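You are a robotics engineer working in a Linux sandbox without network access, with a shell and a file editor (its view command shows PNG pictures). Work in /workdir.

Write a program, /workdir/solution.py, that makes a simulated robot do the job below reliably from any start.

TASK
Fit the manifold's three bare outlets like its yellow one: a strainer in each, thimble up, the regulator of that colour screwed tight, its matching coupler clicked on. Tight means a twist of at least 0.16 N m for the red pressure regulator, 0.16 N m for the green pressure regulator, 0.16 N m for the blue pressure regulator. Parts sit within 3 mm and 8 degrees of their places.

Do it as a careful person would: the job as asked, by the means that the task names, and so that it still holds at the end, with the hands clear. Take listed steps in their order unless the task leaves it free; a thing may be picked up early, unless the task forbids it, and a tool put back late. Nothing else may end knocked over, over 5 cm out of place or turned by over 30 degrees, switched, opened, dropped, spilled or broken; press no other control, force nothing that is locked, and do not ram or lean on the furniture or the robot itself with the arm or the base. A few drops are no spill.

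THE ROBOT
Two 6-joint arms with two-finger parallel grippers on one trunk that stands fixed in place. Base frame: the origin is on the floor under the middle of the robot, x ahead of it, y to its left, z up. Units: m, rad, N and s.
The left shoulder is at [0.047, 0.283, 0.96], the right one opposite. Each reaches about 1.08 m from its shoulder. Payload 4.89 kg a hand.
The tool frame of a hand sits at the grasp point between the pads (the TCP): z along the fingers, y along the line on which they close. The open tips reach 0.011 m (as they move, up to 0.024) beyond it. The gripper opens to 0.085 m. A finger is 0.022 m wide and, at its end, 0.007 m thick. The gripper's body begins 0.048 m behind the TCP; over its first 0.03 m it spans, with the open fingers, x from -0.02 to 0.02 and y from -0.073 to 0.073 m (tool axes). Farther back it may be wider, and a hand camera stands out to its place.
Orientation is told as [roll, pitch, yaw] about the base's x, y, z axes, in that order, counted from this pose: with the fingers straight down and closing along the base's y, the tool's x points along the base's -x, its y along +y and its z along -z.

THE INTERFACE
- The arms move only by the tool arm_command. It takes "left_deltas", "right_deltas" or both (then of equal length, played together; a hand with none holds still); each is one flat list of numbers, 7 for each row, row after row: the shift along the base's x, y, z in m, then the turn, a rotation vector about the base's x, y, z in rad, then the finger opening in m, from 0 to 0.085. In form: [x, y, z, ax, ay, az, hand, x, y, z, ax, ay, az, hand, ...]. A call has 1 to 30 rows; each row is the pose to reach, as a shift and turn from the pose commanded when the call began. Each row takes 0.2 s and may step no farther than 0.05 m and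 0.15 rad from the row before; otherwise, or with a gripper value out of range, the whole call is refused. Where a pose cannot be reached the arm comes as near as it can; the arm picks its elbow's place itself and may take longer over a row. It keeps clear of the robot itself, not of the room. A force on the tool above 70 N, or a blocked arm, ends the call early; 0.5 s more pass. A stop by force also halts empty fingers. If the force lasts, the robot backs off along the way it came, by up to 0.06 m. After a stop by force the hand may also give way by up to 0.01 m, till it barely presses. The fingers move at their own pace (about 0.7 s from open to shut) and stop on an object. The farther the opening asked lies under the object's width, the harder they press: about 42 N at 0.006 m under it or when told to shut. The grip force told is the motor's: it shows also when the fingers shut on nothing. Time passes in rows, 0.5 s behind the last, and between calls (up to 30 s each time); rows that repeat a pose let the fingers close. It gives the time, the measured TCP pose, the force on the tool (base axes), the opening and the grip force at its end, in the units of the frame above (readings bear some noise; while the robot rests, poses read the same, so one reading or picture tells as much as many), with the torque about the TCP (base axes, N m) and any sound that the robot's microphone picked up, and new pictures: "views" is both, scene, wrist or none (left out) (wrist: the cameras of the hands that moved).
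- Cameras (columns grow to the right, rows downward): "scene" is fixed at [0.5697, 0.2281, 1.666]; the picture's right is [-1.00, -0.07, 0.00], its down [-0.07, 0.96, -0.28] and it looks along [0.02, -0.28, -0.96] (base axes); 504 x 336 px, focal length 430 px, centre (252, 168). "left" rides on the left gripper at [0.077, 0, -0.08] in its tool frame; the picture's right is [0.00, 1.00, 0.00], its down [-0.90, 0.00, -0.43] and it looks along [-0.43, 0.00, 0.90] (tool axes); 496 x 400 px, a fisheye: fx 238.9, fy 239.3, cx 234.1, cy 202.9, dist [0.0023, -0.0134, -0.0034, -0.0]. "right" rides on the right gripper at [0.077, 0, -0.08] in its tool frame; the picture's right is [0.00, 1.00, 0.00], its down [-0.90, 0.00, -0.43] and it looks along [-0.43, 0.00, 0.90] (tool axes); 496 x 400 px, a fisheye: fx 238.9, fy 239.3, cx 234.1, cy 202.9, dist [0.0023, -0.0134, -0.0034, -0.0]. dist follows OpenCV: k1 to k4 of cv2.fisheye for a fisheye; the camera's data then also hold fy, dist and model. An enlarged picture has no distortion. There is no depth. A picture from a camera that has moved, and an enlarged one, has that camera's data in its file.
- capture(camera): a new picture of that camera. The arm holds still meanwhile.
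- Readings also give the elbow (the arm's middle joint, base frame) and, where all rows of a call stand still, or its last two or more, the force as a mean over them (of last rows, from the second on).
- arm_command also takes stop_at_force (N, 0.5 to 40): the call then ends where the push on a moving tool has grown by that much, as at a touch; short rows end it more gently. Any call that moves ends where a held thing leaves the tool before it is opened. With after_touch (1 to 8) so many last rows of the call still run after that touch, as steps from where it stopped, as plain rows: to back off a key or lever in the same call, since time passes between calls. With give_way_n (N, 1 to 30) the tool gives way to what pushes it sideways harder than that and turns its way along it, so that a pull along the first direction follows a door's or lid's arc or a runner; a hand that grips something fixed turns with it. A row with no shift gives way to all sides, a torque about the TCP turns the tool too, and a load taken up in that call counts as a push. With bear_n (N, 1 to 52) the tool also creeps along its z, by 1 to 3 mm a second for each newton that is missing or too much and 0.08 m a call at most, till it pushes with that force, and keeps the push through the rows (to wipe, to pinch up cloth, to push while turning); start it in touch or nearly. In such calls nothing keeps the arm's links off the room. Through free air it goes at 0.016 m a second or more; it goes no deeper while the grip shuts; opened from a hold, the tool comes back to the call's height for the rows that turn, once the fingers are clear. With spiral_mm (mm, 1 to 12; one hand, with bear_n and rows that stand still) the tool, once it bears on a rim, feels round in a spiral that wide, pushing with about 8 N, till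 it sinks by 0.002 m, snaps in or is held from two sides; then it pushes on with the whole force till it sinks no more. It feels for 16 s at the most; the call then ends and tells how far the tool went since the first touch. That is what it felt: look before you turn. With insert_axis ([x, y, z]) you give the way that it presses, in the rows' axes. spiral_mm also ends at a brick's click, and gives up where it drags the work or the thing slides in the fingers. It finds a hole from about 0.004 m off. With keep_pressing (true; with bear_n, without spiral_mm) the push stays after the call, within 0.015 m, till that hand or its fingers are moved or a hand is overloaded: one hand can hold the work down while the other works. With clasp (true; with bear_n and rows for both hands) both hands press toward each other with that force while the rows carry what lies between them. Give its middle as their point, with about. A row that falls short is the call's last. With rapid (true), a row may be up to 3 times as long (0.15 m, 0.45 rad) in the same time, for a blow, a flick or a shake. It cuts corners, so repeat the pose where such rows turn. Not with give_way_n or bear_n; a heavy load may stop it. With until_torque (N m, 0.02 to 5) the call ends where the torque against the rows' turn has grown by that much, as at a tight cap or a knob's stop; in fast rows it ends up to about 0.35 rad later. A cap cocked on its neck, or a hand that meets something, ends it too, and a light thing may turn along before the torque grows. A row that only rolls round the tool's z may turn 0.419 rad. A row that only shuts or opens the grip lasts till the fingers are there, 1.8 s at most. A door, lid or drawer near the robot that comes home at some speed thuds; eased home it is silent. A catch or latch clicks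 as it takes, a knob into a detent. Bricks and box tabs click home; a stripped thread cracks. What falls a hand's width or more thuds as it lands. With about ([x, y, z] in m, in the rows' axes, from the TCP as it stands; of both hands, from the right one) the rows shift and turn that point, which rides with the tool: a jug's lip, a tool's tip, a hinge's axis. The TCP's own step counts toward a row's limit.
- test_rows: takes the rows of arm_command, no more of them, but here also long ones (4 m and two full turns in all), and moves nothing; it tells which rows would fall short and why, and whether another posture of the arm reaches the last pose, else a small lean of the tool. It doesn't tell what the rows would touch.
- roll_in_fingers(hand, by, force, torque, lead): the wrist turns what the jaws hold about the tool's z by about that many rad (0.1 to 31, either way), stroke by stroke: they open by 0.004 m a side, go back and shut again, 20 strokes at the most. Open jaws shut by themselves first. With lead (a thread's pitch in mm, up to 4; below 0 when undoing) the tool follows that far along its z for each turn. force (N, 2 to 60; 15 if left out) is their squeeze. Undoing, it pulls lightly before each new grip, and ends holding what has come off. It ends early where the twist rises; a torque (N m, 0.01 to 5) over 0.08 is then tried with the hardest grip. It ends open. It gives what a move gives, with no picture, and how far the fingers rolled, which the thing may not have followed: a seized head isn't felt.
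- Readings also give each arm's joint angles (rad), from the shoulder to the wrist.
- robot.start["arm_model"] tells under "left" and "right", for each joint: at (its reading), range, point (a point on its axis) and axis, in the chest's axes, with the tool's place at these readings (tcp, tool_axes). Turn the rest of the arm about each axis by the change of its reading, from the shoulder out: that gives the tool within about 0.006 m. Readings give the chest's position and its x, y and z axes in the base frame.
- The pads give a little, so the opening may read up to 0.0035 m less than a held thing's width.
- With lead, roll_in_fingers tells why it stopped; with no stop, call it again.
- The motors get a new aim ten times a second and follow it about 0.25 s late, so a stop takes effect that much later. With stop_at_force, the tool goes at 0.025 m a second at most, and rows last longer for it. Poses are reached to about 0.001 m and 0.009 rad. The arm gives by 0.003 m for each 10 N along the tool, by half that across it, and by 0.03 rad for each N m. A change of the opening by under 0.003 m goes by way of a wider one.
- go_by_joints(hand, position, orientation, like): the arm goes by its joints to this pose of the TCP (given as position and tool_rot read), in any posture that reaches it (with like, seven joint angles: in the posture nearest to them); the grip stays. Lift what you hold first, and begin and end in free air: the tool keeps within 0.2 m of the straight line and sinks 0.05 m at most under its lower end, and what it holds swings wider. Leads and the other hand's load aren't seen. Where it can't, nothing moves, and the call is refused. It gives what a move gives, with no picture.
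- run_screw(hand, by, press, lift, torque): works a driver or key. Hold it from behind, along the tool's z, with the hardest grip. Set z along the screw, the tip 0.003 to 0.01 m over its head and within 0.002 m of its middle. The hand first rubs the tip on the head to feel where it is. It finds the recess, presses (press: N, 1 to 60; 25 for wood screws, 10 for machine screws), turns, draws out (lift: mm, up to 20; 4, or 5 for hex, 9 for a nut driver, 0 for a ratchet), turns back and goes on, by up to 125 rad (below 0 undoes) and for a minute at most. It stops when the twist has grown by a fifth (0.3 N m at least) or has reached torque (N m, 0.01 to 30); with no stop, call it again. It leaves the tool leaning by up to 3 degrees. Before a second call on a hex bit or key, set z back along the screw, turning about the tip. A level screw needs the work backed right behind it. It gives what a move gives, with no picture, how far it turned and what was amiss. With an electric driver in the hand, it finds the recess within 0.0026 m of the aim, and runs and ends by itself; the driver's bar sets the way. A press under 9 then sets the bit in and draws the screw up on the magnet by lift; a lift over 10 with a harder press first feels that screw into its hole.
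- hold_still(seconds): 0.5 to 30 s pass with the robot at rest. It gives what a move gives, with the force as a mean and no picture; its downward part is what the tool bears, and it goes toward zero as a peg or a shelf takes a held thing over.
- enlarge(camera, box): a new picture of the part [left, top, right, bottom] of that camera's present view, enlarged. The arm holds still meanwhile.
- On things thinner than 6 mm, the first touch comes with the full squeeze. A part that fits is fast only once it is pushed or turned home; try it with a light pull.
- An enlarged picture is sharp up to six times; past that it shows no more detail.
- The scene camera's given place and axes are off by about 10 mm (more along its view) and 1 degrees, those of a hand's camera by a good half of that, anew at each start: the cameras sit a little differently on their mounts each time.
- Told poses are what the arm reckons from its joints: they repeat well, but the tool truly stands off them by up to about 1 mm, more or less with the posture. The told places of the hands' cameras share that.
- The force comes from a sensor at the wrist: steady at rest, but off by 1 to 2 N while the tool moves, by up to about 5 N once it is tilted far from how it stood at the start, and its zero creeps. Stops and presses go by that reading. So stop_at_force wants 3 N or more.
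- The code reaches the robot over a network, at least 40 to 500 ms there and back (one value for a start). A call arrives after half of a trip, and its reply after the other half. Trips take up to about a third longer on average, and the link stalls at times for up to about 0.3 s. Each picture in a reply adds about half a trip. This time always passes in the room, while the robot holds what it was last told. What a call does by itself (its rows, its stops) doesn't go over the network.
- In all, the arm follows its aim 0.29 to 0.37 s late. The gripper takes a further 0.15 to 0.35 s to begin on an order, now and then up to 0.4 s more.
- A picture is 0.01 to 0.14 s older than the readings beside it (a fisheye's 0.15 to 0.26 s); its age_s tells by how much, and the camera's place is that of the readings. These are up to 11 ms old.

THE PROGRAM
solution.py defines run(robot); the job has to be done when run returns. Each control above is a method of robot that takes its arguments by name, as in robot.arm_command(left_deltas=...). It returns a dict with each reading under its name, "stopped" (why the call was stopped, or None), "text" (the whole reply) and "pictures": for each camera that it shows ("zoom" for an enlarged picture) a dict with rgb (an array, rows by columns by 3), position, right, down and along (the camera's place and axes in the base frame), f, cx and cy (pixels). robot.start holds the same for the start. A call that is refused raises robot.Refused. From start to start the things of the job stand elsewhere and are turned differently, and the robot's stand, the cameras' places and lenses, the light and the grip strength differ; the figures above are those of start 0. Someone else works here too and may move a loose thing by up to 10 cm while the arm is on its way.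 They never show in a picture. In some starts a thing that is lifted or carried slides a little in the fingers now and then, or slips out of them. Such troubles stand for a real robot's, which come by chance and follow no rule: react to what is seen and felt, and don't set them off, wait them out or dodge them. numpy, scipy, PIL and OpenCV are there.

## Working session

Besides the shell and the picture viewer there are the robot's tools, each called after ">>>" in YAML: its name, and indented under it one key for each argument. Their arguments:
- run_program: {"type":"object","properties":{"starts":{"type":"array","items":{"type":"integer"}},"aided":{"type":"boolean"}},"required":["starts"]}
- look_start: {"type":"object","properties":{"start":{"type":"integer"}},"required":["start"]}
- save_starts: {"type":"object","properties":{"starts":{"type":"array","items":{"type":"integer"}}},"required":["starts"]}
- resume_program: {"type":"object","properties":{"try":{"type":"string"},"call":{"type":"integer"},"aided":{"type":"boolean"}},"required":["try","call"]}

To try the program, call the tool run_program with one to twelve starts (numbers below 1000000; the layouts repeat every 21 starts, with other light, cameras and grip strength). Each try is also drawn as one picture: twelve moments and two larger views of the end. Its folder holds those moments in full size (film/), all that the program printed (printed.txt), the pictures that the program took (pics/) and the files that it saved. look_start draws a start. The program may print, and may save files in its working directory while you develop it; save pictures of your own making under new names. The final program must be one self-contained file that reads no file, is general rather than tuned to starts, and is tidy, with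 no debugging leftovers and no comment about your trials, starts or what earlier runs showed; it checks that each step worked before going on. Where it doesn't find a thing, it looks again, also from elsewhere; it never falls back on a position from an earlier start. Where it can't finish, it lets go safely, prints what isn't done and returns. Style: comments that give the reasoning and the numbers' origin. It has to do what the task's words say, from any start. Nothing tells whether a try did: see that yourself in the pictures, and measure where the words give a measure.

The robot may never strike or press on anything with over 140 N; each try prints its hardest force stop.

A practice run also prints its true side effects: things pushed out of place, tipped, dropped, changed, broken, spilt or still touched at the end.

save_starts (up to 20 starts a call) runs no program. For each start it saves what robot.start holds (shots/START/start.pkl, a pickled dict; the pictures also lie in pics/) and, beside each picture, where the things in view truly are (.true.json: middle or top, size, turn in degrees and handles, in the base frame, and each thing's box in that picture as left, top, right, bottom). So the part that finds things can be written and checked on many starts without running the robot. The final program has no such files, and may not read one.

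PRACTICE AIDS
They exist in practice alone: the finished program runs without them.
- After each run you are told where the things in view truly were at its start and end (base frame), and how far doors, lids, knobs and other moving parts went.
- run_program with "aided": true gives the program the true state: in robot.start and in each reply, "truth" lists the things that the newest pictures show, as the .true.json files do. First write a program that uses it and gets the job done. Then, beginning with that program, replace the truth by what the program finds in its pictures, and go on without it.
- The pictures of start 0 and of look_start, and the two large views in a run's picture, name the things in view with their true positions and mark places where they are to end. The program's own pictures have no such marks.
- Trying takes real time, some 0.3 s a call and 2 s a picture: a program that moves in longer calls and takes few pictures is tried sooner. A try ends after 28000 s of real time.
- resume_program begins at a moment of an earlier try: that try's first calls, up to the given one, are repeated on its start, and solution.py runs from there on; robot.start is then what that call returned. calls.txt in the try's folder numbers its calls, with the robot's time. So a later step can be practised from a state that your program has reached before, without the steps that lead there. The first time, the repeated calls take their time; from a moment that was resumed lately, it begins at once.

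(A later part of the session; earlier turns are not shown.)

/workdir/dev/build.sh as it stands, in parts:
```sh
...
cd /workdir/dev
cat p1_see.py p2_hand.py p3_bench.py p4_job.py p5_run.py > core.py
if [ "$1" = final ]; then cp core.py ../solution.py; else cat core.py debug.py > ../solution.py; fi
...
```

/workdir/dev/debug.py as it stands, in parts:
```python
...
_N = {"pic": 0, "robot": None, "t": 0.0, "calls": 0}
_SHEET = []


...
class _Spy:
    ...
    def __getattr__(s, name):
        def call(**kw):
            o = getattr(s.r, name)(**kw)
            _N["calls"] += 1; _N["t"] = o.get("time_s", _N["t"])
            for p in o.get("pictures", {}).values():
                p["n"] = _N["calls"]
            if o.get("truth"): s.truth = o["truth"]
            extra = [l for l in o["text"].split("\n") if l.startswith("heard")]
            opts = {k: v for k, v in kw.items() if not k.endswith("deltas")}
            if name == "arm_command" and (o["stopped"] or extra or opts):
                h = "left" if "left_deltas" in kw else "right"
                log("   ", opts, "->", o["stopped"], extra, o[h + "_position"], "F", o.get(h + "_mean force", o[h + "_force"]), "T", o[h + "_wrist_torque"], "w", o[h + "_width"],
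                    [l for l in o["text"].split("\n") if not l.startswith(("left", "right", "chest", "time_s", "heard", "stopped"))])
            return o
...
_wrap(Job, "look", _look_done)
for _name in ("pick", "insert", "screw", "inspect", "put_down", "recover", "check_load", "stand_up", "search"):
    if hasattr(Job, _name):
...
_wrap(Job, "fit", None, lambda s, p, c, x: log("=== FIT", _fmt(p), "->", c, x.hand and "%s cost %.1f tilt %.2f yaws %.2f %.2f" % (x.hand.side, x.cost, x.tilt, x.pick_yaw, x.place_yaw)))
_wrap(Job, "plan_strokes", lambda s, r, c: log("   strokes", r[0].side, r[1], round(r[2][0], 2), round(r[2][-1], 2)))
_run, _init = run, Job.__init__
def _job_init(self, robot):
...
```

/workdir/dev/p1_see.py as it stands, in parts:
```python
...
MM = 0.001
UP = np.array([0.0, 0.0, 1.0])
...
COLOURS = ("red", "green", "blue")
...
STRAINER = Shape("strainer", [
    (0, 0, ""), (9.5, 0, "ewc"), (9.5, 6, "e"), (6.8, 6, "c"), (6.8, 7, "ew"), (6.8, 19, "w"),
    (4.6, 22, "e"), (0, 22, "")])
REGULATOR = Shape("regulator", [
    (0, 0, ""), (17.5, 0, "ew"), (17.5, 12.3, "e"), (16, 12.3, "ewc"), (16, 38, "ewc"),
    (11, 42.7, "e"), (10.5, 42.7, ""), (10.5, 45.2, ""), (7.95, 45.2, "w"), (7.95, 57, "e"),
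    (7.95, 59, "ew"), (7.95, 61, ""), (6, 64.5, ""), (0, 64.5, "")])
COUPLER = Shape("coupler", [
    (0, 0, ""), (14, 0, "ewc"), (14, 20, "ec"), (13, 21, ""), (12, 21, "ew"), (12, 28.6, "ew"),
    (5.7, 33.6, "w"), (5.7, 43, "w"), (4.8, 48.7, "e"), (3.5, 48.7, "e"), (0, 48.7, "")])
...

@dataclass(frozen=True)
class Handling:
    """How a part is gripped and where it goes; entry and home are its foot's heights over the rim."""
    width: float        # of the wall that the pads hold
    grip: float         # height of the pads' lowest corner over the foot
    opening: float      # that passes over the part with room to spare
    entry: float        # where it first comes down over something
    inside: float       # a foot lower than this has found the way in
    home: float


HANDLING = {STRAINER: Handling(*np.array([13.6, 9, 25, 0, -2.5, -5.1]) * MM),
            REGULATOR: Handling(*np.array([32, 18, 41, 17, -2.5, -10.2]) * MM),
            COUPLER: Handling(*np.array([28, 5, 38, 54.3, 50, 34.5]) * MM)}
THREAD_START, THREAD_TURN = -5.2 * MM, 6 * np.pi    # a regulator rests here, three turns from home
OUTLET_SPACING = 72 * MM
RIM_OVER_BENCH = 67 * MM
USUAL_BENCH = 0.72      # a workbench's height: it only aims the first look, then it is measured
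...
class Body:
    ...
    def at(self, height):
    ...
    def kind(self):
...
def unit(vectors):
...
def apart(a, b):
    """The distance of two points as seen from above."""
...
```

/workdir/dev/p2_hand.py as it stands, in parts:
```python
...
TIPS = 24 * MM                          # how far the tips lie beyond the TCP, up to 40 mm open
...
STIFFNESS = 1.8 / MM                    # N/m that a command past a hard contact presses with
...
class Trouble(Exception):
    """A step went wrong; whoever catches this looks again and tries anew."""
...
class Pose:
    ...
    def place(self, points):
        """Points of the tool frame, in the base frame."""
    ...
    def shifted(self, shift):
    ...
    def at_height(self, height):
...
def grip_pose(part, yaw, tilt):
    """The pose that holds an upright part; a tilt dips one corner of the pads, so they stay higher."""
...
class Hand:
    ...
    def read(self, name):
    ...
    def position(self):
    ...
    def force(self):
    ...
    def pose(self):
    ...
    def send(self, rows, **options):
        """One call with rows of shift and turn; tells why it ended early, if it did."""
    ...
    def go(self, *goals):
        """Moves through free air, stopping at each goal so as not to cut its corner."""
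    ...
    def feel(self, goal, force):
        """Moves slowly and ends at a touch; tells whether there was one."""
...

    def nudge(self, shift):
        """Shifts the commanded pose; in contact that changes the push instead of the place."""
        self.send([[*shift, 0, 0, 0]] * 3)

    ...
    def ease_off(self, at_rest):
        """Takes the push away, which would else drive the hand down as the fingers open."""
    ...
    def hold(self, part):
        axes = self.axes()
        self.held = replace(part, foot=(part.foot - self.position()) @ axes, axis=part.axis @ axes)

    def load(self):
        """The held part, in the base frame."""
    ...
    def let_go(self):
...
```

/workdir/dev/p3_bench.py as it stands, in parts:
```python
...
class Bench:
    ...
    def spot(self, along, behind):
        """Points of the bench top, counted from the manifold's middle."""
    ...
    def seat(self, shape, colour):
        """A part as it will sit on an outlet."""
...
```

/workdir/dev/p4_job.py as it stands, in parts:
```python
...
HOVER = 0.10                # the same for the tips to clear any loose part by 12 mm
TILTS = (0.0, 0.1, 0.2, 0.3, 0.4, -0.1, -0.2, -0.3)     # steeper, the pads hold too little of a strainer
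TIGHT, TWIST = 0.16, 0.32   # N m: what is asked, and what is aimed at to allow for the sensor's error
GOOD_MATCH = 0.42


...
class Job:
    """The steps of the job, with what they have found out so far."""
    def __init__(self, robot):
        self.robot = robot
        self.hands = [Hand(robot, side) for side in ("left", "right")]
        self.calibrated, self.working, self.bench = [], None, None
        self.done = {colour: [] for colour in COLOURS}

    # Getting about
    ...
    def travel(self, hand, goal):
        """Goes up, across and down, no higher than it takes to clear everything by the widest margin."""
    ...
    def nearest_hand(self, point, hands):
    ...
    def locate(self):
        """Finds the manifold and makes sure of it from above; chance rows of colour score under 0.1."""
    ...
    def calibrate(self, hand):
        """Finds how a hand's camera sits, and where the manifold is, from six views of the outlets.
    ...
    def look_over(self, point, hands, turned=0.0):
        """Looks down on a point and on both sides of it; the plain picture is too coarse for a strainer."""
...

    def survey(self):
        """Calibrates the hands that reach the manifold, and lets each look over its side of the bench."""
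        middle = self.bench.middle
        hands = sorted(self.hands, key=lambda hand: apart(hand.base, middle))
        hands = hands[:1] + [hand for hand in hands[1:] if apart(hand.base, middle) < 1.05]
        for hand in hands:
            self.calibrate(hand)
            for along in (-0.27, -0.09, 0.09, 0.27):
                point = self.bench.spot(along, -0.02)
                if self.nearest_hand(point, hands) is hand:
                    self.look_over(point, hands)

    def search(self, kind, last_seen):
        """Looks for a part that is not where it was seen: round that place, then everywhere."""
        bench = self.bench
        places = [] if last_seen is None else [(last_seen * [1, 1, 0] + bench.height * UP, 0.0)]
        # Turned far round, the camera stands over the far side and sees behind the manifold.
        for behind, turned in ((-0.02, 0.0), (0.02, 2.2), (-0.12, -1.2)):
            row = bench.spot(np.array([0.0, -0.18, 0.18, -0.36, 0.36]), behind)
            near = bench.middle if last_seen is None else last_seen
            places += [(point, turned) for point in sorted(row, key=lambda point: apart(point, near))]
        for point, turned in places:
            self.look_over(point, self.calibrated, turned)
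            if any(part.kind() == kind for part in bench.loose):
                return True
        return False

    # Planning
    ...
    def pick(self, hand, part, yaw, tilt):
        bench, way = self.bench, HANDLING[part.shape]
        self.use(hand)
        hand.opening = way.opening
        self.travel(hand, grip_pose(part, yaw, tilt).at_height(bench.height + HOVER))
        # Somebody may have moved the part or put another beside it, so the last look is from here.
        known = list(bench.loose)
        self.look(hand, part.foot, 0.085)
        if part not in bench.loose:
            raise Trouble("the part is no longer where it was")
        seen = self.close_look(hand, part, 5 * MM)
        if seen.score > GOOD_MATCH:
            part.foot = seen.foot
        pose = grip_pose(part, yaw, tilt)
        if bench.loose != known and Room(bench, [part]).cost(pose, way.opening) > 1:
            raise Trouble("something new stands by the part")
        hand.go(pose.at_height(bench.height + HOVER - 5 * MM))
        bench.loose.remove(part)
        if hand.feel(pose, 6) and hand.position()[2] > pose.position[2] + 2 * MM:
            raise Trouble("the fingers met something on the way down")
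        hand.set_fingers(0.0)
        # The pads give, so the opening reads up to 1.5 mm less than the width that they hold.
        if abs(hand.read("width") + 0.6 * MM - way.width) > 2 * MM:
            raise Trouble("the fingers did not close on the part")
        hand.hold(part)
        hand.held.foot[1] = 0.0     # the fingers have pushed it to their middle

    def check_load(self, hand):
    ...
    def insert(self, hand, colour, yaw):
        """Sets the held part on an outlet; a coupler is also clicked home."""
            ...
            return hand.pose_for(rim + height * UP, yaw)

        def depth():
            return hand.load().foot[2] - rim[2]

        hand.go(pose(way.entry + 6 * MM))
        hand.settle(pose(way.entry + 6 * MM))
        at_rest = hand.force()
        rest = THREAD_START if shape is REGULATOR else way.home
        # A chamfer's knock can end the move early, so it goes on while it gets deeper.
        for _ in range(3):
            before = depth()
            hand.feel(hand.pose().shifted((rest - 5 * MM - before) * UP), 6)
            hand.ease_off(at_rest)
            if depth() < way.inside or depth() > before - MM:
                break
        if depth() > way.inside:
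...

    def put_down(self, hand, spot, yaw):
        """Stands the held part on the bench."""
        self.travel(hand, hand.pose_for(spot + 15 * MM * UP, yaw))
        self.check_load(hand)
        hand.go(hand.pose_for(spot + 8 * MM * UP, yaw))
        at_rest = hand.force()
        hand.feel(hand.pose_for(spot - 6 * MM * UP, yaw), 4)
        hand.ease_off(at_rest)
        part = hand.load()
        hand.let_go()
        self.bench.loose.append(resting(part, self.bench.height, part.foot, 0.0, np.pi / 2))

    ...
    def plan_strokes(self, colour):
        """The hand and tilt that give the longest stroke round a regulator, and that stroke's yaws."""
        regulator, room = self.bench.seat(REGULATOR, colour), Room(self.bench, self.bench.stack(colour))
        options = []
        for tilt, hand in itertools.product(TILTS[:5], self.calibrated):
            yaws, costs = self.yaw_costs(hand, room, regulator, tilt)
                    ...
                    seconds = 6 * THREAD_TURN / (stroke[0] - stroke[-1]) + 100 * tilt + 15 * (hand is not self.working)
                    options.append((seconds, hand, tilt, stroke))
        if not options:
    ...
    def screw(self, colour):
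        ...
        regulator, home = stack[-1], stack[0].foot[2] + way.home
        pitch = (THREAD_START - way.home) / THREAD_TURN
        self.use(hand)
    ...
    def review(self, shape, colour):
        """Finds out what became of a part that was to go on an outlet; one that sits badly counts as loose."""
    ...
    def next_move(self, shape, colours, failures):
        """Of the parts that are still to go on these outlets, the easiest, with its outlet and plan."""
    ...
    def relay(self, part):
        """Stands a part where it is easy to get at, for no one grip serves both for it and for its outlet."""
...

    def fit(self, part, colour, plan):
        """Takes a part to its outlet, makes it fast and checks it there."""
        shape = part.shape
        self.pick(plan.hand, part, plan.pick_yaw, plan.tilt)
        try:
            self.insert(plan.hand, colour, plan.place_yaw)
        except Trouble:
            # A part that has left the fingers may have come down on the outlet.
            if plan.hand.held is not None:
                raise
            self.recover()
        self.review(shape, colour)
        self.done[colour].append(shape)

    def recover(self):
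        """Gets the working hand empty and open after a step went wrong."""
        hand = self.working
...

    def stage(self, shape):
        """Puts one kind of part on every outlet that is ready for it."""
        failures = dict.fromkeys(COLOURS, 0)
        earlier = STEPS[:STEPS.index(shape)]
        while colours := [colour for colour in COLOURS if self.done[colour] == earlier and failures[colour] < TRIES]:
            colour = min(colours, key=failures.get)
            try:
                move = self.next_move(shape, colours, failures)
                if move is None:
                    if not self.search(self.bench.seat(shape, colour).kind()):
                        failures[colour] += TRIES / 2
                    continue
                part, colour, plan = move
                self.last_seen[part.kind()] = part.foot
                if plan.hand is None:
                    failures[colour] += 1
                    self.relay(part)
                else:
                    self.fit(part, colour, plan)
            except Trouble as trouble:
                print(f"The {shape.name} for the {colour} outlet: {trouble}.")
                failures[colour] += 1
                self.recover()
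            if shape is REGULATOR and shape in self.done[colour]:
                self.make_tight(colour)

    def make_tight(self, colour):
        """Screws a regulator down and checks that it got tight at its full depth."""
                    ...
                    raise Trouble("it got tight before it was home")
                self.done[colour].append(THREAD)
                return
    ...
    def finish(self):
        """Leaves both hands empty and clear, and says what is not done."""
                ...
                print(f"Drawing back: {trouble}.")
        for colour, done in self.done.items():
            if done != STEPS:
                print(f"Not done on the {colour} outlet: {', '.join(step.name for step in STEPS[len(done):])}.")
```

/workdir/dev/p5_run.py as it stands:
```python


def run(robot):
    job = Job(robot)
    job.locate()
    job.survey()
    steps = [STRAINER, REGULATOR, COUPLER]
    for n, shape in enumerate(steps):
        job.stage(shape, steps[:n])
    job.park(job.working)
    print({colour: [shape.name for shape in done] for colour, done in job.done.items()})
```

```bash
cd /workdir; python3 - <<'E'
def sub(p, old, new):
    s=open(p).read()
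    assert s.count(old)==1, (p, s.count(old), old[:60])
    open(p,'w').write(s.replace(old,new))
def between(p, a, b, new):
    s=open(p).read()
    i=s.index(a); j=s.index(b,i) if b else len(s)
    open(p,'w').write(s[:i]+new+s[j:])
P1,P2,P3,P4,P5=['/workdir/dev/'+n for n in ('p1_see.py','p2_hand.py','p3_bench.py','p4_job.py','p5_run.py')]

between(P1,'@dataclass(frozen=True)\nclass Handling','OUTLET_SPACING =','''@dataclass(frozen=True)
class Handling:
    """How a part is gripped, and its foot's heights over the outlet's rim on the way to its place."""
    width: float        # of the wall that the pads hold
    grip: float         # height of the pads' lowest corner over the foot
    opening: float      # that passes over the part with room to spare
    entry: float        # where it first comes down over something
    inside: float       # a foot lower than this has found the way in
    rest: float         # where its own weight leaves it
    home: float


HANDLING = {STRAINER: Handling(*np.array([13.6, 9, 25, 0, -2.5, -5.1, -5.1]) * MM),
            REGULATOR: Handling(*np.array([32, 18, 41, 17, -2.5, -5.2, -10.2]) * MM),
            COUPLER: Handling(*np.array([28, 5, 38, 54.3, 50, 43.3, 34.5]) * MM)}
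THREAD_TURN = 6 * np.pi     # from where a regulator rests to its seat
''')

sub(P2,'''    def nudge(self, shift):''','''    def reach_down(self, goal):
        """Lowers the open fingers round a part."""
        if self.feel(goal, 6) and self.position()[2] > goal.position[2] + 2 * MM:
            raise Trouble("the fingers met something on the way down")

    def nudge(self, shift):''')

sub(P4,'''TIGHT, TWIST = 0.16, 0.32   # N m: what is asked, and what is aimed at to allow for the sensor's error
GOOD_MATCH = 0.42
''','''TIGHT = 0.16                # N m, as the task asks
GOOD_MATCH = 0.42           # a part's own shape scores 0.55 or more, anything else under 0.35
STEPS = ("strainer", "regulator", "tightening", "coupler")
TRIES = 6
''')
sub(P4,'''        self.done = {colour: [] for colour in COLOURS}
''','''        self.steps_done = dict.fromkeys(COLOURS, 0)
        self.last_seen = {}
''')
between(P4,'    def survey(self):','        # Turned far round','''    def survey(self):
        """Calibrates the hands that reach the manifold, and lets each look over its side of the bench."""
        middle = self.bench.middle
        hands = sorted(self.hands, key=lambda hand: apart(hand.base, middle))
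        hands = hands[:1] + [hand for hand in hands[1:] if apart(hand.base, middle) < 1.05]
        places = [-0.27, -0.09, 0.09, 0.27]
        for hand in hands * 2:
            if hand not in self.calibrated:
                try:
                    self.calibrate(hand)
                except Trouble as trouble:
                    print(f"Calibrating: {trouble}.")
                    continue
                for along in list(places):
                    if self.nearest_hand(self.bench.spot(along, -0.02), hands) is hand:
                        self.look_over(self.bench.spot(along, -0.02), hands)
                        places.remove(along)
        if not self.calibrated:
            raise Trouble("neither camera could be calibrated")
        for along in places:
            self.look_over(self.bench.spot(along, -0.02), self.calibrated)

    def search(self, kind):
        """Looks for a part that is not where it was seen: round that place, then everywhere."""
        bench, last_seen = self.bench, self.last_seen.get(kind)
        places = [] if last_seen is None else [(last_seen * [1, 1, 0] + bench.height * UP, 0.0)]
''')
sub(P4,'''        self.travel(hand, grip_pose(part, yaw, tilt).at_height(bench.height + HOVER))
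''','''        self.travel(hand, grip_pose(part, yaw, tilt).at_height(part.foot[2] + HOVER))
''')
sub(P4,'''        hand.go(pose.at_height(bench.height + HOVER - 5 * MM))
        bench.loose.remove(part)
        if hand.feel(pose, 6) and hand.position()[2] > pose.position[2] + 2 * MM:
            raise Trouble("the fingers met something on the way down")
''','''        hand.go(pose.at_height(part.at(part.shape.height + TIPS + 8 * MM)[2]))
        bench.loose.remove(part)
        hand.reach_down(pose)
''')
sub(P4,'''        hand.hold(part)
        hand.held.foot[1] = 0.0     # the fingers have pushed it to their middle
''','''        hand.hold(part)
''')
sub(P2,'''        axes = self.axes()
        self.held = replace(part, foot=(part.foot - self.position()) @ axes, axis=part.axis @ axes)
''','''        """Notes how a part sits in the tool; the flat pads keep its axis in the plane between them."""
        axes = self.axes() * [1, 0, 1]
        self.held = replace(part, foot=(part.foot - self.position()) @ axes, axis=unit(part.axis @ axes))
''')
between(P4,'''        rest = THREAD_START if shape is REGULATOR''','    def put_down','''        # A chamfer's knock can end the move early, so it goes on for as long as it gets deeper.
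        for _ in range(4):
            before = depth()
            hand.feel(hand.pose().shifted((way.rest - 5 * MM - before) * UP), 6)
            if depth() < way.rest + 1.5 * MM or depth() > before - MM:
                break
        if depth() > way.inside:
            hand.send([np.zeros(6)] * 3, bear_n=8, spiral_mm=4, insert_axis=[0, 0, -1])
        hand.ease_off(at_rest)
        if depth() > way.inside:
            raise Trouble("it did not go in")
        if shape is COUPLER:
            self.click(hand, at_rest, depth() - way.home)
        bench.fitted[colour].append(replace(hand.load(), axis=UP))
        hand.let_go()

    def click(self, hand, at_rest, way_left):
        """Pushes a coupler home: it snaps at about 16 N, and slides in the fingers from about 34 N."""
        hand.feel(hand.pose().shifted(-(way_left + 24 / STIFFNESS) * UP), 22)
        hand.ease_off(at_rest)
        # Latched, it resists a lift of 4 mm with about 7 N; else it comes along.
        hand.nudge(4 * MM * UP)
        pull = at_rest[2] - hand.force()[2]
        hand.nudge(-4 * MM * UP)
        if pull < 3:
            raise Trouble("it did not click")

''')
sub(P4,'''        """The hand and tilt that give the longest stroke round a regulator, and that stroke's yaws."""''',
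 '''        """The hand and tilt that turn a regulator best, and the first and last yaw of their stroke."""''')
sub(P4,'''options.append((seconds, hand, tilt, stroke))''','''options.append((seconds, hand, tilt, stroke[0], stroke[-1]))''')
sub(P4,'(THREAD_START - way.home)','(way.rest - way.home)')
between(P4,'    def fit(self, part, colour, plan):','    def recover(self):','''    def fit(self, part, colour, plan):
        """Takes a part to its outlet and checks it there."""
        hand = plan.hand
        try:
            self.pick(hand, part, plan.pick_yaw, plan.tilt)
            self.insert(hand, colour, plan.place_yaw)
        except Trouble:
            self.last_seen[part.kind()] = hand.position()
            # A part that has left the fingers over its outlet may have come down on it.
            if hand.held is not None or apart(hand.position(), self.bench.outlets[colour].foot) > 20 * MM:
                raise
            self.recover()
        self.review(part.shape, colour)
        self.steps_done[colour] += 1

''')
between(P4,'    def stage(self, shape):','    def make_tight','''    def stage(self, shape):
        """Puts one kind of part on every outlet that is ready for it."""
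        failures, step = dict.fromkeys(COLOURS, 0), STEPS.index(shape.name)
        while colours := [colour for colour in COLOURS if self.steps_done[colour] == step and failures[colour] < TRIES]:
            colour = min(colours, key=failures.get)
            try:
                move = self.next_move(shape, colours, failures)
                if move is None:
                    if not self.search(self.bench.seat(shape, colour).kind()):
                        failures[colour] += TRIES / 2
                    continue
                part, colour, plan = move
                if plan.hand is None:
                    failures[colour] += 1
                    self.relay(part)
                    continue
                self.fit(part, colour, plan)
                if shape is REGULATOR:
                    self.make_tight(colour)
            except Trouble as trouble:
                print(f"The {shape.name} for the {colour} outlet: {trouble}.")
                failures[colour] += 1
                self.recover()

''')
sub(P4,'self.done[colour].append(THREAD)','self.steps_done[colour] += 1')
sub(P4,'''        for colour, done in self.done.items():
            if done != STEPS:
                print(f"Not done on the {colour} outlet: {', '.join(step.name for step in STEPS[len(done):])}.")
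''','''        for colour, count in self.steps_done.items():
            if count < len(STEPS):
                print(f"Not done on the {colour} outlet: {', '.join(STEPS[count:])}.")
''')
open(P5,'w').write('''

def run(robot):
    job = Job(robot)
    try:
        job.locate()
        job.survey()
        for shape in (STRAINER, REGULATOR, COUPLER):
            job.stage(shape)
    except Trouble as trouble:
        print(f"Cannot go on: {trouble}.")
    finally:
        job.finish()
''')
D='/workdir/dev/debug.py'
sub(D,'''            o = getattr(s.r, name)(**kw)
''','''            if _N["t"] > LIMIT: raise SystemExit("debug time limit")
            o = getattr(s.r, name)(**kw)
''')
sub(D,'_SHEET = []','_SHEET = []\nLIMIT = 1100')
sub(D,'round(r[2][0], 2), round(r[2][-1], 2)','round(r[2], 2), round(r[3], 2)')
sub(D,'"screw", "inspect",','"screw", "review", "relay", "click",')
sub(D,'''            if name == "arm_command" and (o["stopped"] or extra or opts):''','''            if name == "arm_command" and (o["stopped"] or extra or any(opts.values()) and opts != {"rapid": True} or _N.get("verbose") or opts.get("rapid") and len(kw.get("left_deltas", kw.get("right_deltas"))) == 21):''')
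s=open(D).read()
s=s.replace('''_run, _init = run''','''_click = Job.click
def _click2(self, *a):
    _N["verbose"] = True
    try: _click(self, *a)
    finally: _N["verbose"] = False
Job.click = _click2
_run, _init = run''')
open(D,'w').write(s)
E
./dev/build.sh
```

```text
1443 core.py
```

>>> run_program:
  starts: [1,2]

```text
start 1: the program ran to its end; ended at 771 s after 495 calls; force stops 0; side effects: none; picture: runs/019_start1/film.png
truly, at the start (base frame, m): thimble strainer middle [0.658, 0.245, 0.731], turned -40.0 degrees; thimble strainer middle [0.73, 0.246, 0.731], turned -66.0 degrees; thimble strainer middle [0.889, -0.104, 0.731], turned 152.0 degrees; red pressure regulator middle [0.75, 0.104, 0.752], turned -5.0 degrees; red hose coupler middle [0.853, 0.253, 0.744], turned 122.0 degrees; green pressure regulator middle [0.738, 0.011, 0.752], turned -40.0 degrees; green hose coupler middle [0.743, -0.101, 0.744], turned 149.0 degrees; blue pressure regulator middle [0.885, 0.071, 0.752], turned -6.0 degrees; blue hose coupler middle [0.685, -0.113, 0.744], turned 144.0 degrees
truly, at the end (base frame, m): thimble strainer middle [0.824, 0.125, 0.793], turned 0.0 degrees; thimble strainer middle [0.825, 0.054, 0.793], turned -49.0 degrees; thimble strainer middle [0.825, -0.019, 0.793], turned 143.0 degrees; red pressure regulator middle [0.825, 0.126, 0.809], turned 27.0 degrees; red hose coupler middle [0.825, 0.126, 0.846], turned -120.0 degrees; green pressure regulator middle [0.825, 0.054, 0.809], turned -42.0 degrees; green hose coupler middle [0.825, 0.054, 0.847], turned 116.0 degrees; blue pressure regulator middle [0.825, -0.018, 0.809], turned 13.0 degrees; blue hose coupler middle [0.825, -0.018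, 0.846], turned 106.0 degrees
.8] T [0.04, -0.01, -0.02] w 0.0271 []
[ 734.6 #471]    let go at blue coupler [734.3 -30.1 720.8] ax s0.77 F [ 0.1 -0.4  1.8]
[ 736.3 #472] === FIT blue coupler [734.3 -30.1 720.2] ax s0.77 -> blue left cost 0.2 tilt 0.00 yaws -0.03 0.02
[ 736.3 #472] == pick ['left', 'blue coupler [734.3 -30.1 720.2] ax s0.77', np.float64(-0.03255817336552164), 0.0]
[ 738.3 #474] look left bc(734,-30)
[ 738.3 #475]    close pic 475 blue coupler [733.9 -30.1 720.2] ax s0.73 c0.87 d[-0.5  0.   0. ]
[ 743.4 #477]     {'stop_at_force': 6} -> None [] [0.7334, -0.0299, 0.7496] F [-0.08, 0.0, 1.04] T [-0.05, -0.02, -0.01] w 0.0379 []
[ 745.1 #478]    held [ 0.4532  0.     29.4173] [-0.005  0.    -1.   ] w 0.0271 43.6
[ 745.1 #478] == insert ['left', 'blue', np.float64(0.022130950438746688)]
[ 747.9 #479] == check_load ['left']
[ 747.9 #480]    check_load pic 480 blue coupler [823.7 -18.2 871.9] ax s0.80 c0.93 d[0.5 0.1 0.3]
[ 747.9 #480]    held [-0.0558  0.     29.1287] [ 0.0014  0.     -1.    ] w 0.0271
[ 747.9 #481]    close pic 481 blue regulator [824.9 -18.1 776.6] ax s0.79 c0.94 d[-0.2 -0.1 -0.4]
[ 753.2 #484]    settled [-0.0531  0.0938  0.0101  1.9266  3.4242  1.1316]
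[ 755.2 #485]     {'stop_at_force': 6} -> stopped in row 6 (left hand): the force on the tool changed by as much as was asked; the commanded pose now lies on the row's line, as far along as the tool got [] [0.8253, -0.0183, 0.8601] F [0.2, -0.3, -3.6] T [0.03, -0.01, -0.02] w 0.0271 []
[ 756.5 #486] == click ['left', array([-0.1 , -0.05,  0.49]), np.float64(0.009690227319608197)]
[ 758.3 #487]     {'stop_at_force': 22} -> stopped in row 6 (left hand): the force on the tool changed by as much as was asked; the commanded pose now lies on the row's line, as far along as the tool got ['heard: snap'] [0.8253, -0.0181, 0.8506] F [-1.0, 0.2, 1.9] T [-0.04, -0.16, 0.0] w 0.0268 []
[ 759.7 #488]     {} -> None [] [0.8253, -0.0181, 0.8507] F [0.0, -0.04, -7.83] T [0.0, -0.04, 0.0] w 0.0268 []
[ 761.0 #489]     {} -> None [] [0.8253, -0.0181, 0.8507] F [-1.69, 0.69, -2.26] T [-0.02, -0.03, -0.02] w 0.0268 []
[ 761.0 #489]    let go at blue coupler [825.4 -18.1 821.6] ax s0.80 F [-1.69  0.69 -2.26]
[ 762.8 #490] == review ['coupler', 'blue']
[ 764.7 #492]    close pic 492 blue coupler [825.  -17.8 821.7] ax s0.68 c0.79 d[0.5 0.5 0. ]
[ 764.7 #493]    close pic 493 blue coupler [822.6 -17.7 830.5] ax[-0.04  0.    1.  ] s0.37 c0.77 d[-1.9  0.6  0. ]
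[ 764.7 #493] == recover []
[ 771.2 #495] end, real seconds 782 cpu 21

start 2: the program crashed; ended at 1100 s after 505 calls; force stops 0; side effects: dm coupler blue is still touched; picture: runs/019_start2/film.png
truly, at the start (base frame, m): thimble strainer middle [0.812, 0.297, 0.731], turned 22.0 degrees; thimble strainer middle [0.789, -0.098, 0.731], turned -26.0 degrees; thimble strainer middle [0.735, -0.144, 0.731], turned -125.0 degrees; red pressure regulator middle [0.746, 0.095, 0.752], turned 68.0 degrees; red hose coupler middle [0.769, -0.026, 0.744], turned 102.0 degrees; green pressure regulator middle [0.872, 0.198, 0.752], turned -118.0 degrees; green hose coupler middle [0.853, -0.184, 0.744], turned 86.0 degrees; blue pressure regulator middle [0.938, 0.174, 0.752], turned -81.0 degrees; blue hose coupler middle [0.886, -0.035, 0.744], turned 89.0 degrees
truly, at the end (base frame, m): thimble strainer middle [0.924, 0.026, 0.793], turned 33.0 degrees; thimble strainer middle [0.925, -0.046, 0.793], turned -35.0 degrees; thimble strainer middle [0.924, -0.118, 0.793], turned -119.0 degrees; red pressure regulator middle [0.925, 0.026, 0.809], turned 89.0 degrees; red hose coupler middle [0.925, 0.026, 0.856], turned 117.0 degrees; green pressure regulator middle [0.925, -0.046, 0.809], turned -116.0 degrees; green hose coupler middle [0.925, -0.046, 0.847], turned 86.0 degrees; blue pressure regulator middle [0.925, -0.118, 0.809], turned -8.0 degrees; blue hose coupler middle [0.925, -0.118, 0.846], turned 91.0 degrees; sealed battery No. 2 middle [1.06, -0.08, 0.77], turned -93.0 degrees; measuring jug middle [1.13, -0.23, 0.792], turned 70.0 degrees; sealed battery No. 1 middle [1.08, 0.1, 0.77], turned -86.0 degrees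; sponge middle [1.21, -0.06, 0.736]; tape measure middle [1.2, 0.1, 0.753], turned -60.0 degrees
2] T [-0.35, 0.03, -0.08] w 0.0268 []
[1061.1 #483]    let go at red coupler [926.2  25.7 831.7] ax[-0.02 -0.    1.  ] s0.50 F [-0.84  1.9   2.2 ]
[1063.1 #484] == review ['coupler', 'red']
[1065.7 #486]    close pic 486 red coupler [932.7  27.1 821.9] ax[-0.02  0.06  1.  ] s0.40 c0.85 d[7.9 0.9 0. ]
[1065.7 #487]    close pic 487 red coupler [925.3  26.3 830.7] ax[0.03 0.   1.  ] s0.67 c0.94 d[0.5 0.2 0. ]
[1065.7 #487] TROUBLE in review it does not sit true
[1065.7 #487] TROUBLE in fit it does not sit true
The coupler for the red outlet: it does not sit true.
[1065.7 #487] == recover []
[1068.5 #488] === FIT blue coupler [885.5 -35.1 720.4] ax s0.69 -> blue right cost 2.8 tilt 0.30 yaws 0.03 0.06
[1068.5 #488] == pick ['right', 'blue coupler [885.5 -35.1 720.4] ax s0.69', np.float64(0.028681714681568937), 0.3]
[1071.8 #490] look right bc(885,-35); rc(925,26)
[1071.8 #491]    close pic 491 blue coupler [885.5 -35.2 720.4] ax s0.80 c0.93 d[ 0.  -0.1  0. ]
[1078.1 #493]     {'stop_at_force': 6} -> None [] [0.8782, -0.035, 0.7513] F [-0.05, 2.34, 0.51] T [-0.34, 0.0, -0.09] w 0.038 []
[1080.3 #494]    held [ 2.0286  0.     31.6376] [-0.2955  0.     -0.9553] w 0.0281 37.8
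[1080.3 #494] == insert ['right', 'blue', np.float64(0.05931389379419302)]
[1084.0 #495] == check_load ['right']
[1084.0 #496]    check_load pic 496 blue coupler [ 924.4 -117.5  872. ] ax s0.58 c0.91 d[-0.1  0.9  0. ]
[1084.0 #496]    held [ 2.0531  0.     31.5993] [-0.2928  0.     -0.9562] w 0.0281
[1084.0 #497]    close pic 497 blue regulator [ 924.9 -117.8  776.4] ax s0.78 c0.95 d[-0.1  0.3 -0.8]
[1092.6 #501]    settled [-0.0038  0.0949  0.0918 -1.7861 -2.2533  2.7304]
[1094.6 #502]     {'stop_at_force': 6} -> stopped in row 6 (right hand): the force on the tool changed by as much as was asked; the commanded pose now lies on the row's line, as far along as the tool got [] [0.9177, -0.1186, 0.8617] F [0.2, 1.9, -4.0] T [-0.32, 0.02, -0.09] w 0.0281 []
[1096.3 #503] == click ['right', array([0.02, 2.05, 0.19]), np.float64(0.010092638300530282)]
[1098.6 #504]     {'stop_at_force': 22} -> None ['heard: snap'] [0.9172, -0.119, 0.8521] F [-5.29, 0.52, 21.47] T [-0.38, -0.03, -0.09] w 0.0281 []
[1100.2 #505]     {} -> None [] [0.9174, -0.119, 0.8522] F [-1.6, 1.53, 8.11] T [-0.31, -0.1, -0.06] w 0.0281 []
[1100.2 #505] == recover []
[1100.2 #505] == put_down ['right', array([ 0.8348, -0.1498,  0.7204]), np.float64(0.0414709352006086)]
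[1100.2 #505] end, real seconds 962 cpu 19
debug time limit
```

```bash
cd /workdir; cat > dev/lg.sh <<'E'
#!/bin/bash
# brief log
sed -e 's/: the force on the tool changed by as much as was asked; the commanded pose now lies on the row.s line, as far along as the tool got//; s/: the torque grew by the amount asked; the commanded pose is now the measured one//; s/np.float64(\(-\?[0-9]*\.[0-9][0-9]\)[0-9]*)/\1/g; s/ (left hand)//; s/ (right hand)//; s/stop_at_force/saf/; s/ \[\]//g' runs/$1/printed.txt
E
chmod +x dev/lg.sh; dev/lg.sh 019_start1 | grep "=== \|TROUBLE\|^The\|^Scr\|^Not\|calibrated\|strokes\|== search\|== relay" | cut -c1-170; echo; dev/lg.sh 019_start2 | grep "=== \|TROUBLE\|^The\|^Scr\|^Not\|calibrated\|strokes\|== search\|== relay" | cut -c1-170
```

```text
[  22.8 #16] calibrated left mount [1.4 3.6 3.  1.6 2.5 2.6] bias [0. 0. 0.] middle [0.8252 0.0897 0.7872] gains [1.0136 1.     1.0297]
[  55.6 #46] calibrated right mount [ 0.4 -1.5  3.  -5.8 -3.2 -6.5] bias [-0.2  0.1  0.8] middle [0.8252 0.0897 0.7872] gains [1.0185 1.     1.0382]
[  63.4 #57] === FIT red strainer [ 889.1 -103.2  720.2] ax s0.71 -> blue right cost 0.1 tilt 0.00 yaws 0.08 -0.06
[  85.8 #73] === FIT red strainer [656.9 245.5 720.2] ax s0.70 -> green right cost 0.5 tilt 0.10 yaws 0.04 0.02
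[  95.3 #79] TROUBLE in pick the fingers did not close on the part
[  95.3 #79] TROUBLE in pick the fingers did not close on the part
[  95.3 #79] TROUBLE in fit the fingers did not close on the part
The strainer for the green outlet: the fingers did not close on the part.
[  97.0 #80] === FIT red strainer [729.4 246.4 720.2] ax s0.78 -> red left cost 0.9 tilt 0.00 yaws -0.06 0.58
[ 130.8 #100] TROUBLE in review it does not sit true
[ 130.8 #100] TROUBLE in fit it does not sit true
The strainer for the red outlet: it does not sit true.
[ 132.8 #101] === FIT red strainer [823.8 126.5 782.1] ax[0.02 0.01 1.  ] s0.66 -> green left cost 3.1 tilt 0.00 yaws 0.32 -0.03
[ 160.0 #121] === FIT red strainer [679.1 297.7 720.2] ax s0.75 -> red left cost 0.3 tilt 0.00 yaws 0.02 0.58
[ 183.2 #136] TROUBLE in insert it did not go in
[ 183.2 #136] TROUBLE in fit it did not go in
The strainer for the red outlet: it did not go in.
[ 191.5 #141] === FIT red strainer [735.8 210.2 720.2] ax s0.55 -> red left cost 0.3 tilt 0.00 yaws 0.02 0.58
[ 210.2 #155] === FIT green regulator [737.   10.9 720.2] ax s0.77 -> green left cost 0.0 tilt 0.00 yaws 0.02 -0.03
[ 231.2 #169]    strokes left 0.0 2.31 -2.89
[ 300.4 #206] === FIT red regulator [749.7 104.6 720.2] ax s0.82 -> red left cost 0.3 tilt 0.00 yaws 0.01 0.58
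[ 324.0 #221]    strokes left 0.0 2.4 -2.8
[ 398.7 #261] === FIT blue regulator [884.8  70.3 720.2] ax s0.80 -> blue left cost 1.2 tilt 0.10 yaws -0.12 0.02
[ 427.8 #279]    strokes left 0.0 2.23 -2.97
[ 508.4 #322] === FIT blue coupler [ 686.  -113.5  720.2] ax s0.72 -> blue left cost 0.0 tilt 0.00 yaws -0.02 0.02
[ 537.5 #341] TROUBLE in click it did not click
[ 537.5 #341] TROUBLE in insert it did not click
[ 537.5 #341] TROUBLE in fit it did not click
The coupler for the blue outlet: it did not click.
[ 545.2 #346] === FIT green coupler [ 744.  -101.1  720.2] ax s0.80 -> green left cost 0.0 tilt 0.00 yaws 0.03 -0.03
[ 576.1 #368] TROUBLE in review it does not sit true
[ 576.1 #368] TROUBLE in fit it does not sit true
The coupler for the green outlet: it does not sit true.
[ 578.3 #369] === FIT red coupler [851.8 252.9 720.2] ax s0.78 -> red left cost 2.6 tilt 0.20 yaws -2.25 -0.20
[ 618.0 #392] === FIT blue coupler [713.9  -9.7 720.2] ax s0.79 -> blue left cost 0.3 tilt 0.00 yaws -0.02 -0.76
[ 657.7 #418] TROUBLE in review it does not sit true
[ 657.7 #418] TROUBLE in fit it does not sit true
The coupler for the blue outlet: it does not sit true.
[ 659.9 #419] === FIT green coupler [825.   54.1 830.5] ax s0.67 -> green left cost 0.8 tilt 0.00 yaws -0.03 -0.55
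[ 693.5 #443] === FIT blue coupler [824.2 -17.  830.5] ax[-0.02  0.02  1.  ] s0.50 -> blue left cost 0.6 tilt 0.00 yaws 0.02 0.02
[ 727.2 #466] TROUBLE in click it did not click
[ 727.2 #466] TROUBLE in insert it did not click
[ 727.2 #466] TROUBLE in fit it did not click
The coupler for the blue outlet: it did not click.
[ 736.3 #472] === FIT blue coupler [734.3 -30.1 720.2] ax s0.77 -> blue left cost 0.2 tilt 0.00 yaws -0.03 0.02

[  35.8 #19] calibrated right mount [-1.  -3.  -5.2  2.3  1.   3.9] bias [0. 0. 0.] middle [ 0.9248 -0.0099  0.7874] gains [0.9699 1.     1.0746]
[  75.8 #46] calibrated left mount [ 3.9  6.  -3.7  0.1 14.4  0.4] bias [ 0.3  0.1 -0. ] middle [ 0.9248 -0.0099  0.7874] gains [0.9872 1.     1.0222]
[  88.1 #62] === FIT red strainer [ 734.4 -143.6  720.4] ax s0.67 -> blue right cost 1.0 tilt 0.10 yaws -0.06 0.06
[ 121.4 #78] === FIT red strainer [789.1 -97.9 720.4] ax s0.89 -> green right cost 1.0 tilt 0.20 yaws 0.12 0.01
[ 153.8 #97] === FIT red strainer [812.1 296.5 720.4] ax s0.76 -> red left cost 2.2 tilt 0.30 yaws 0.01 0.23
[ 192.8 #116] === FIT red regulator [746.2  94.5 720.4] ax s0.76 -> red left cost 1.7 tilt 0.30 yaws -0.01 0.36
[ 226.7 #134]    strokes right 0.4 1.12 -0.18
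[ 501.1 #248] === FIT green regulator [871.5 198.4 720.4] ax s0.82 -> green left cost 2.6 tilt 0.40 yaws 0.02 0.03
[ 542.7 #267]    strokes right 0.3 1.31 -0.51
[ 733.7 #340] == relay ['blue regulator [938.3 174.6 720.4] ax s0.79']
[ 764.2 #352] === FIT blue regulator [775.8  70.  720.4] ax s0.75 -> blue right cost 1.2 tilt 0.10 yaws 0.06 -0.07
[ 798.9 #368]    strokes right 0.2 1.36 -0.72
[ 976.6 #436] === FIT green coupler [ 852.9 -183.9  720.4] ax s0.84 -> green right cost 1.0 tilt 0.20 yaws -0.00 0.01
[1021.0 #461] === FIT red coupler [768.6 -25.5 720.4] ax s0.74 -> red right cost 1.7 tilt 0.30 yaws -0.05 0.21
[1065.7 #487] TROUBLE in review it does not sit true
[1065.7 #487] TROUBLE in fit it does not sit true
The coupler for the red outlet: it does not sit true.
[1068.5 #488] === FIT blue coupler [885.5 -35.1 720.4] ax s0.69 -> blue right cost 2.8 tilt 0.30 yaws 0.03 0.06
```

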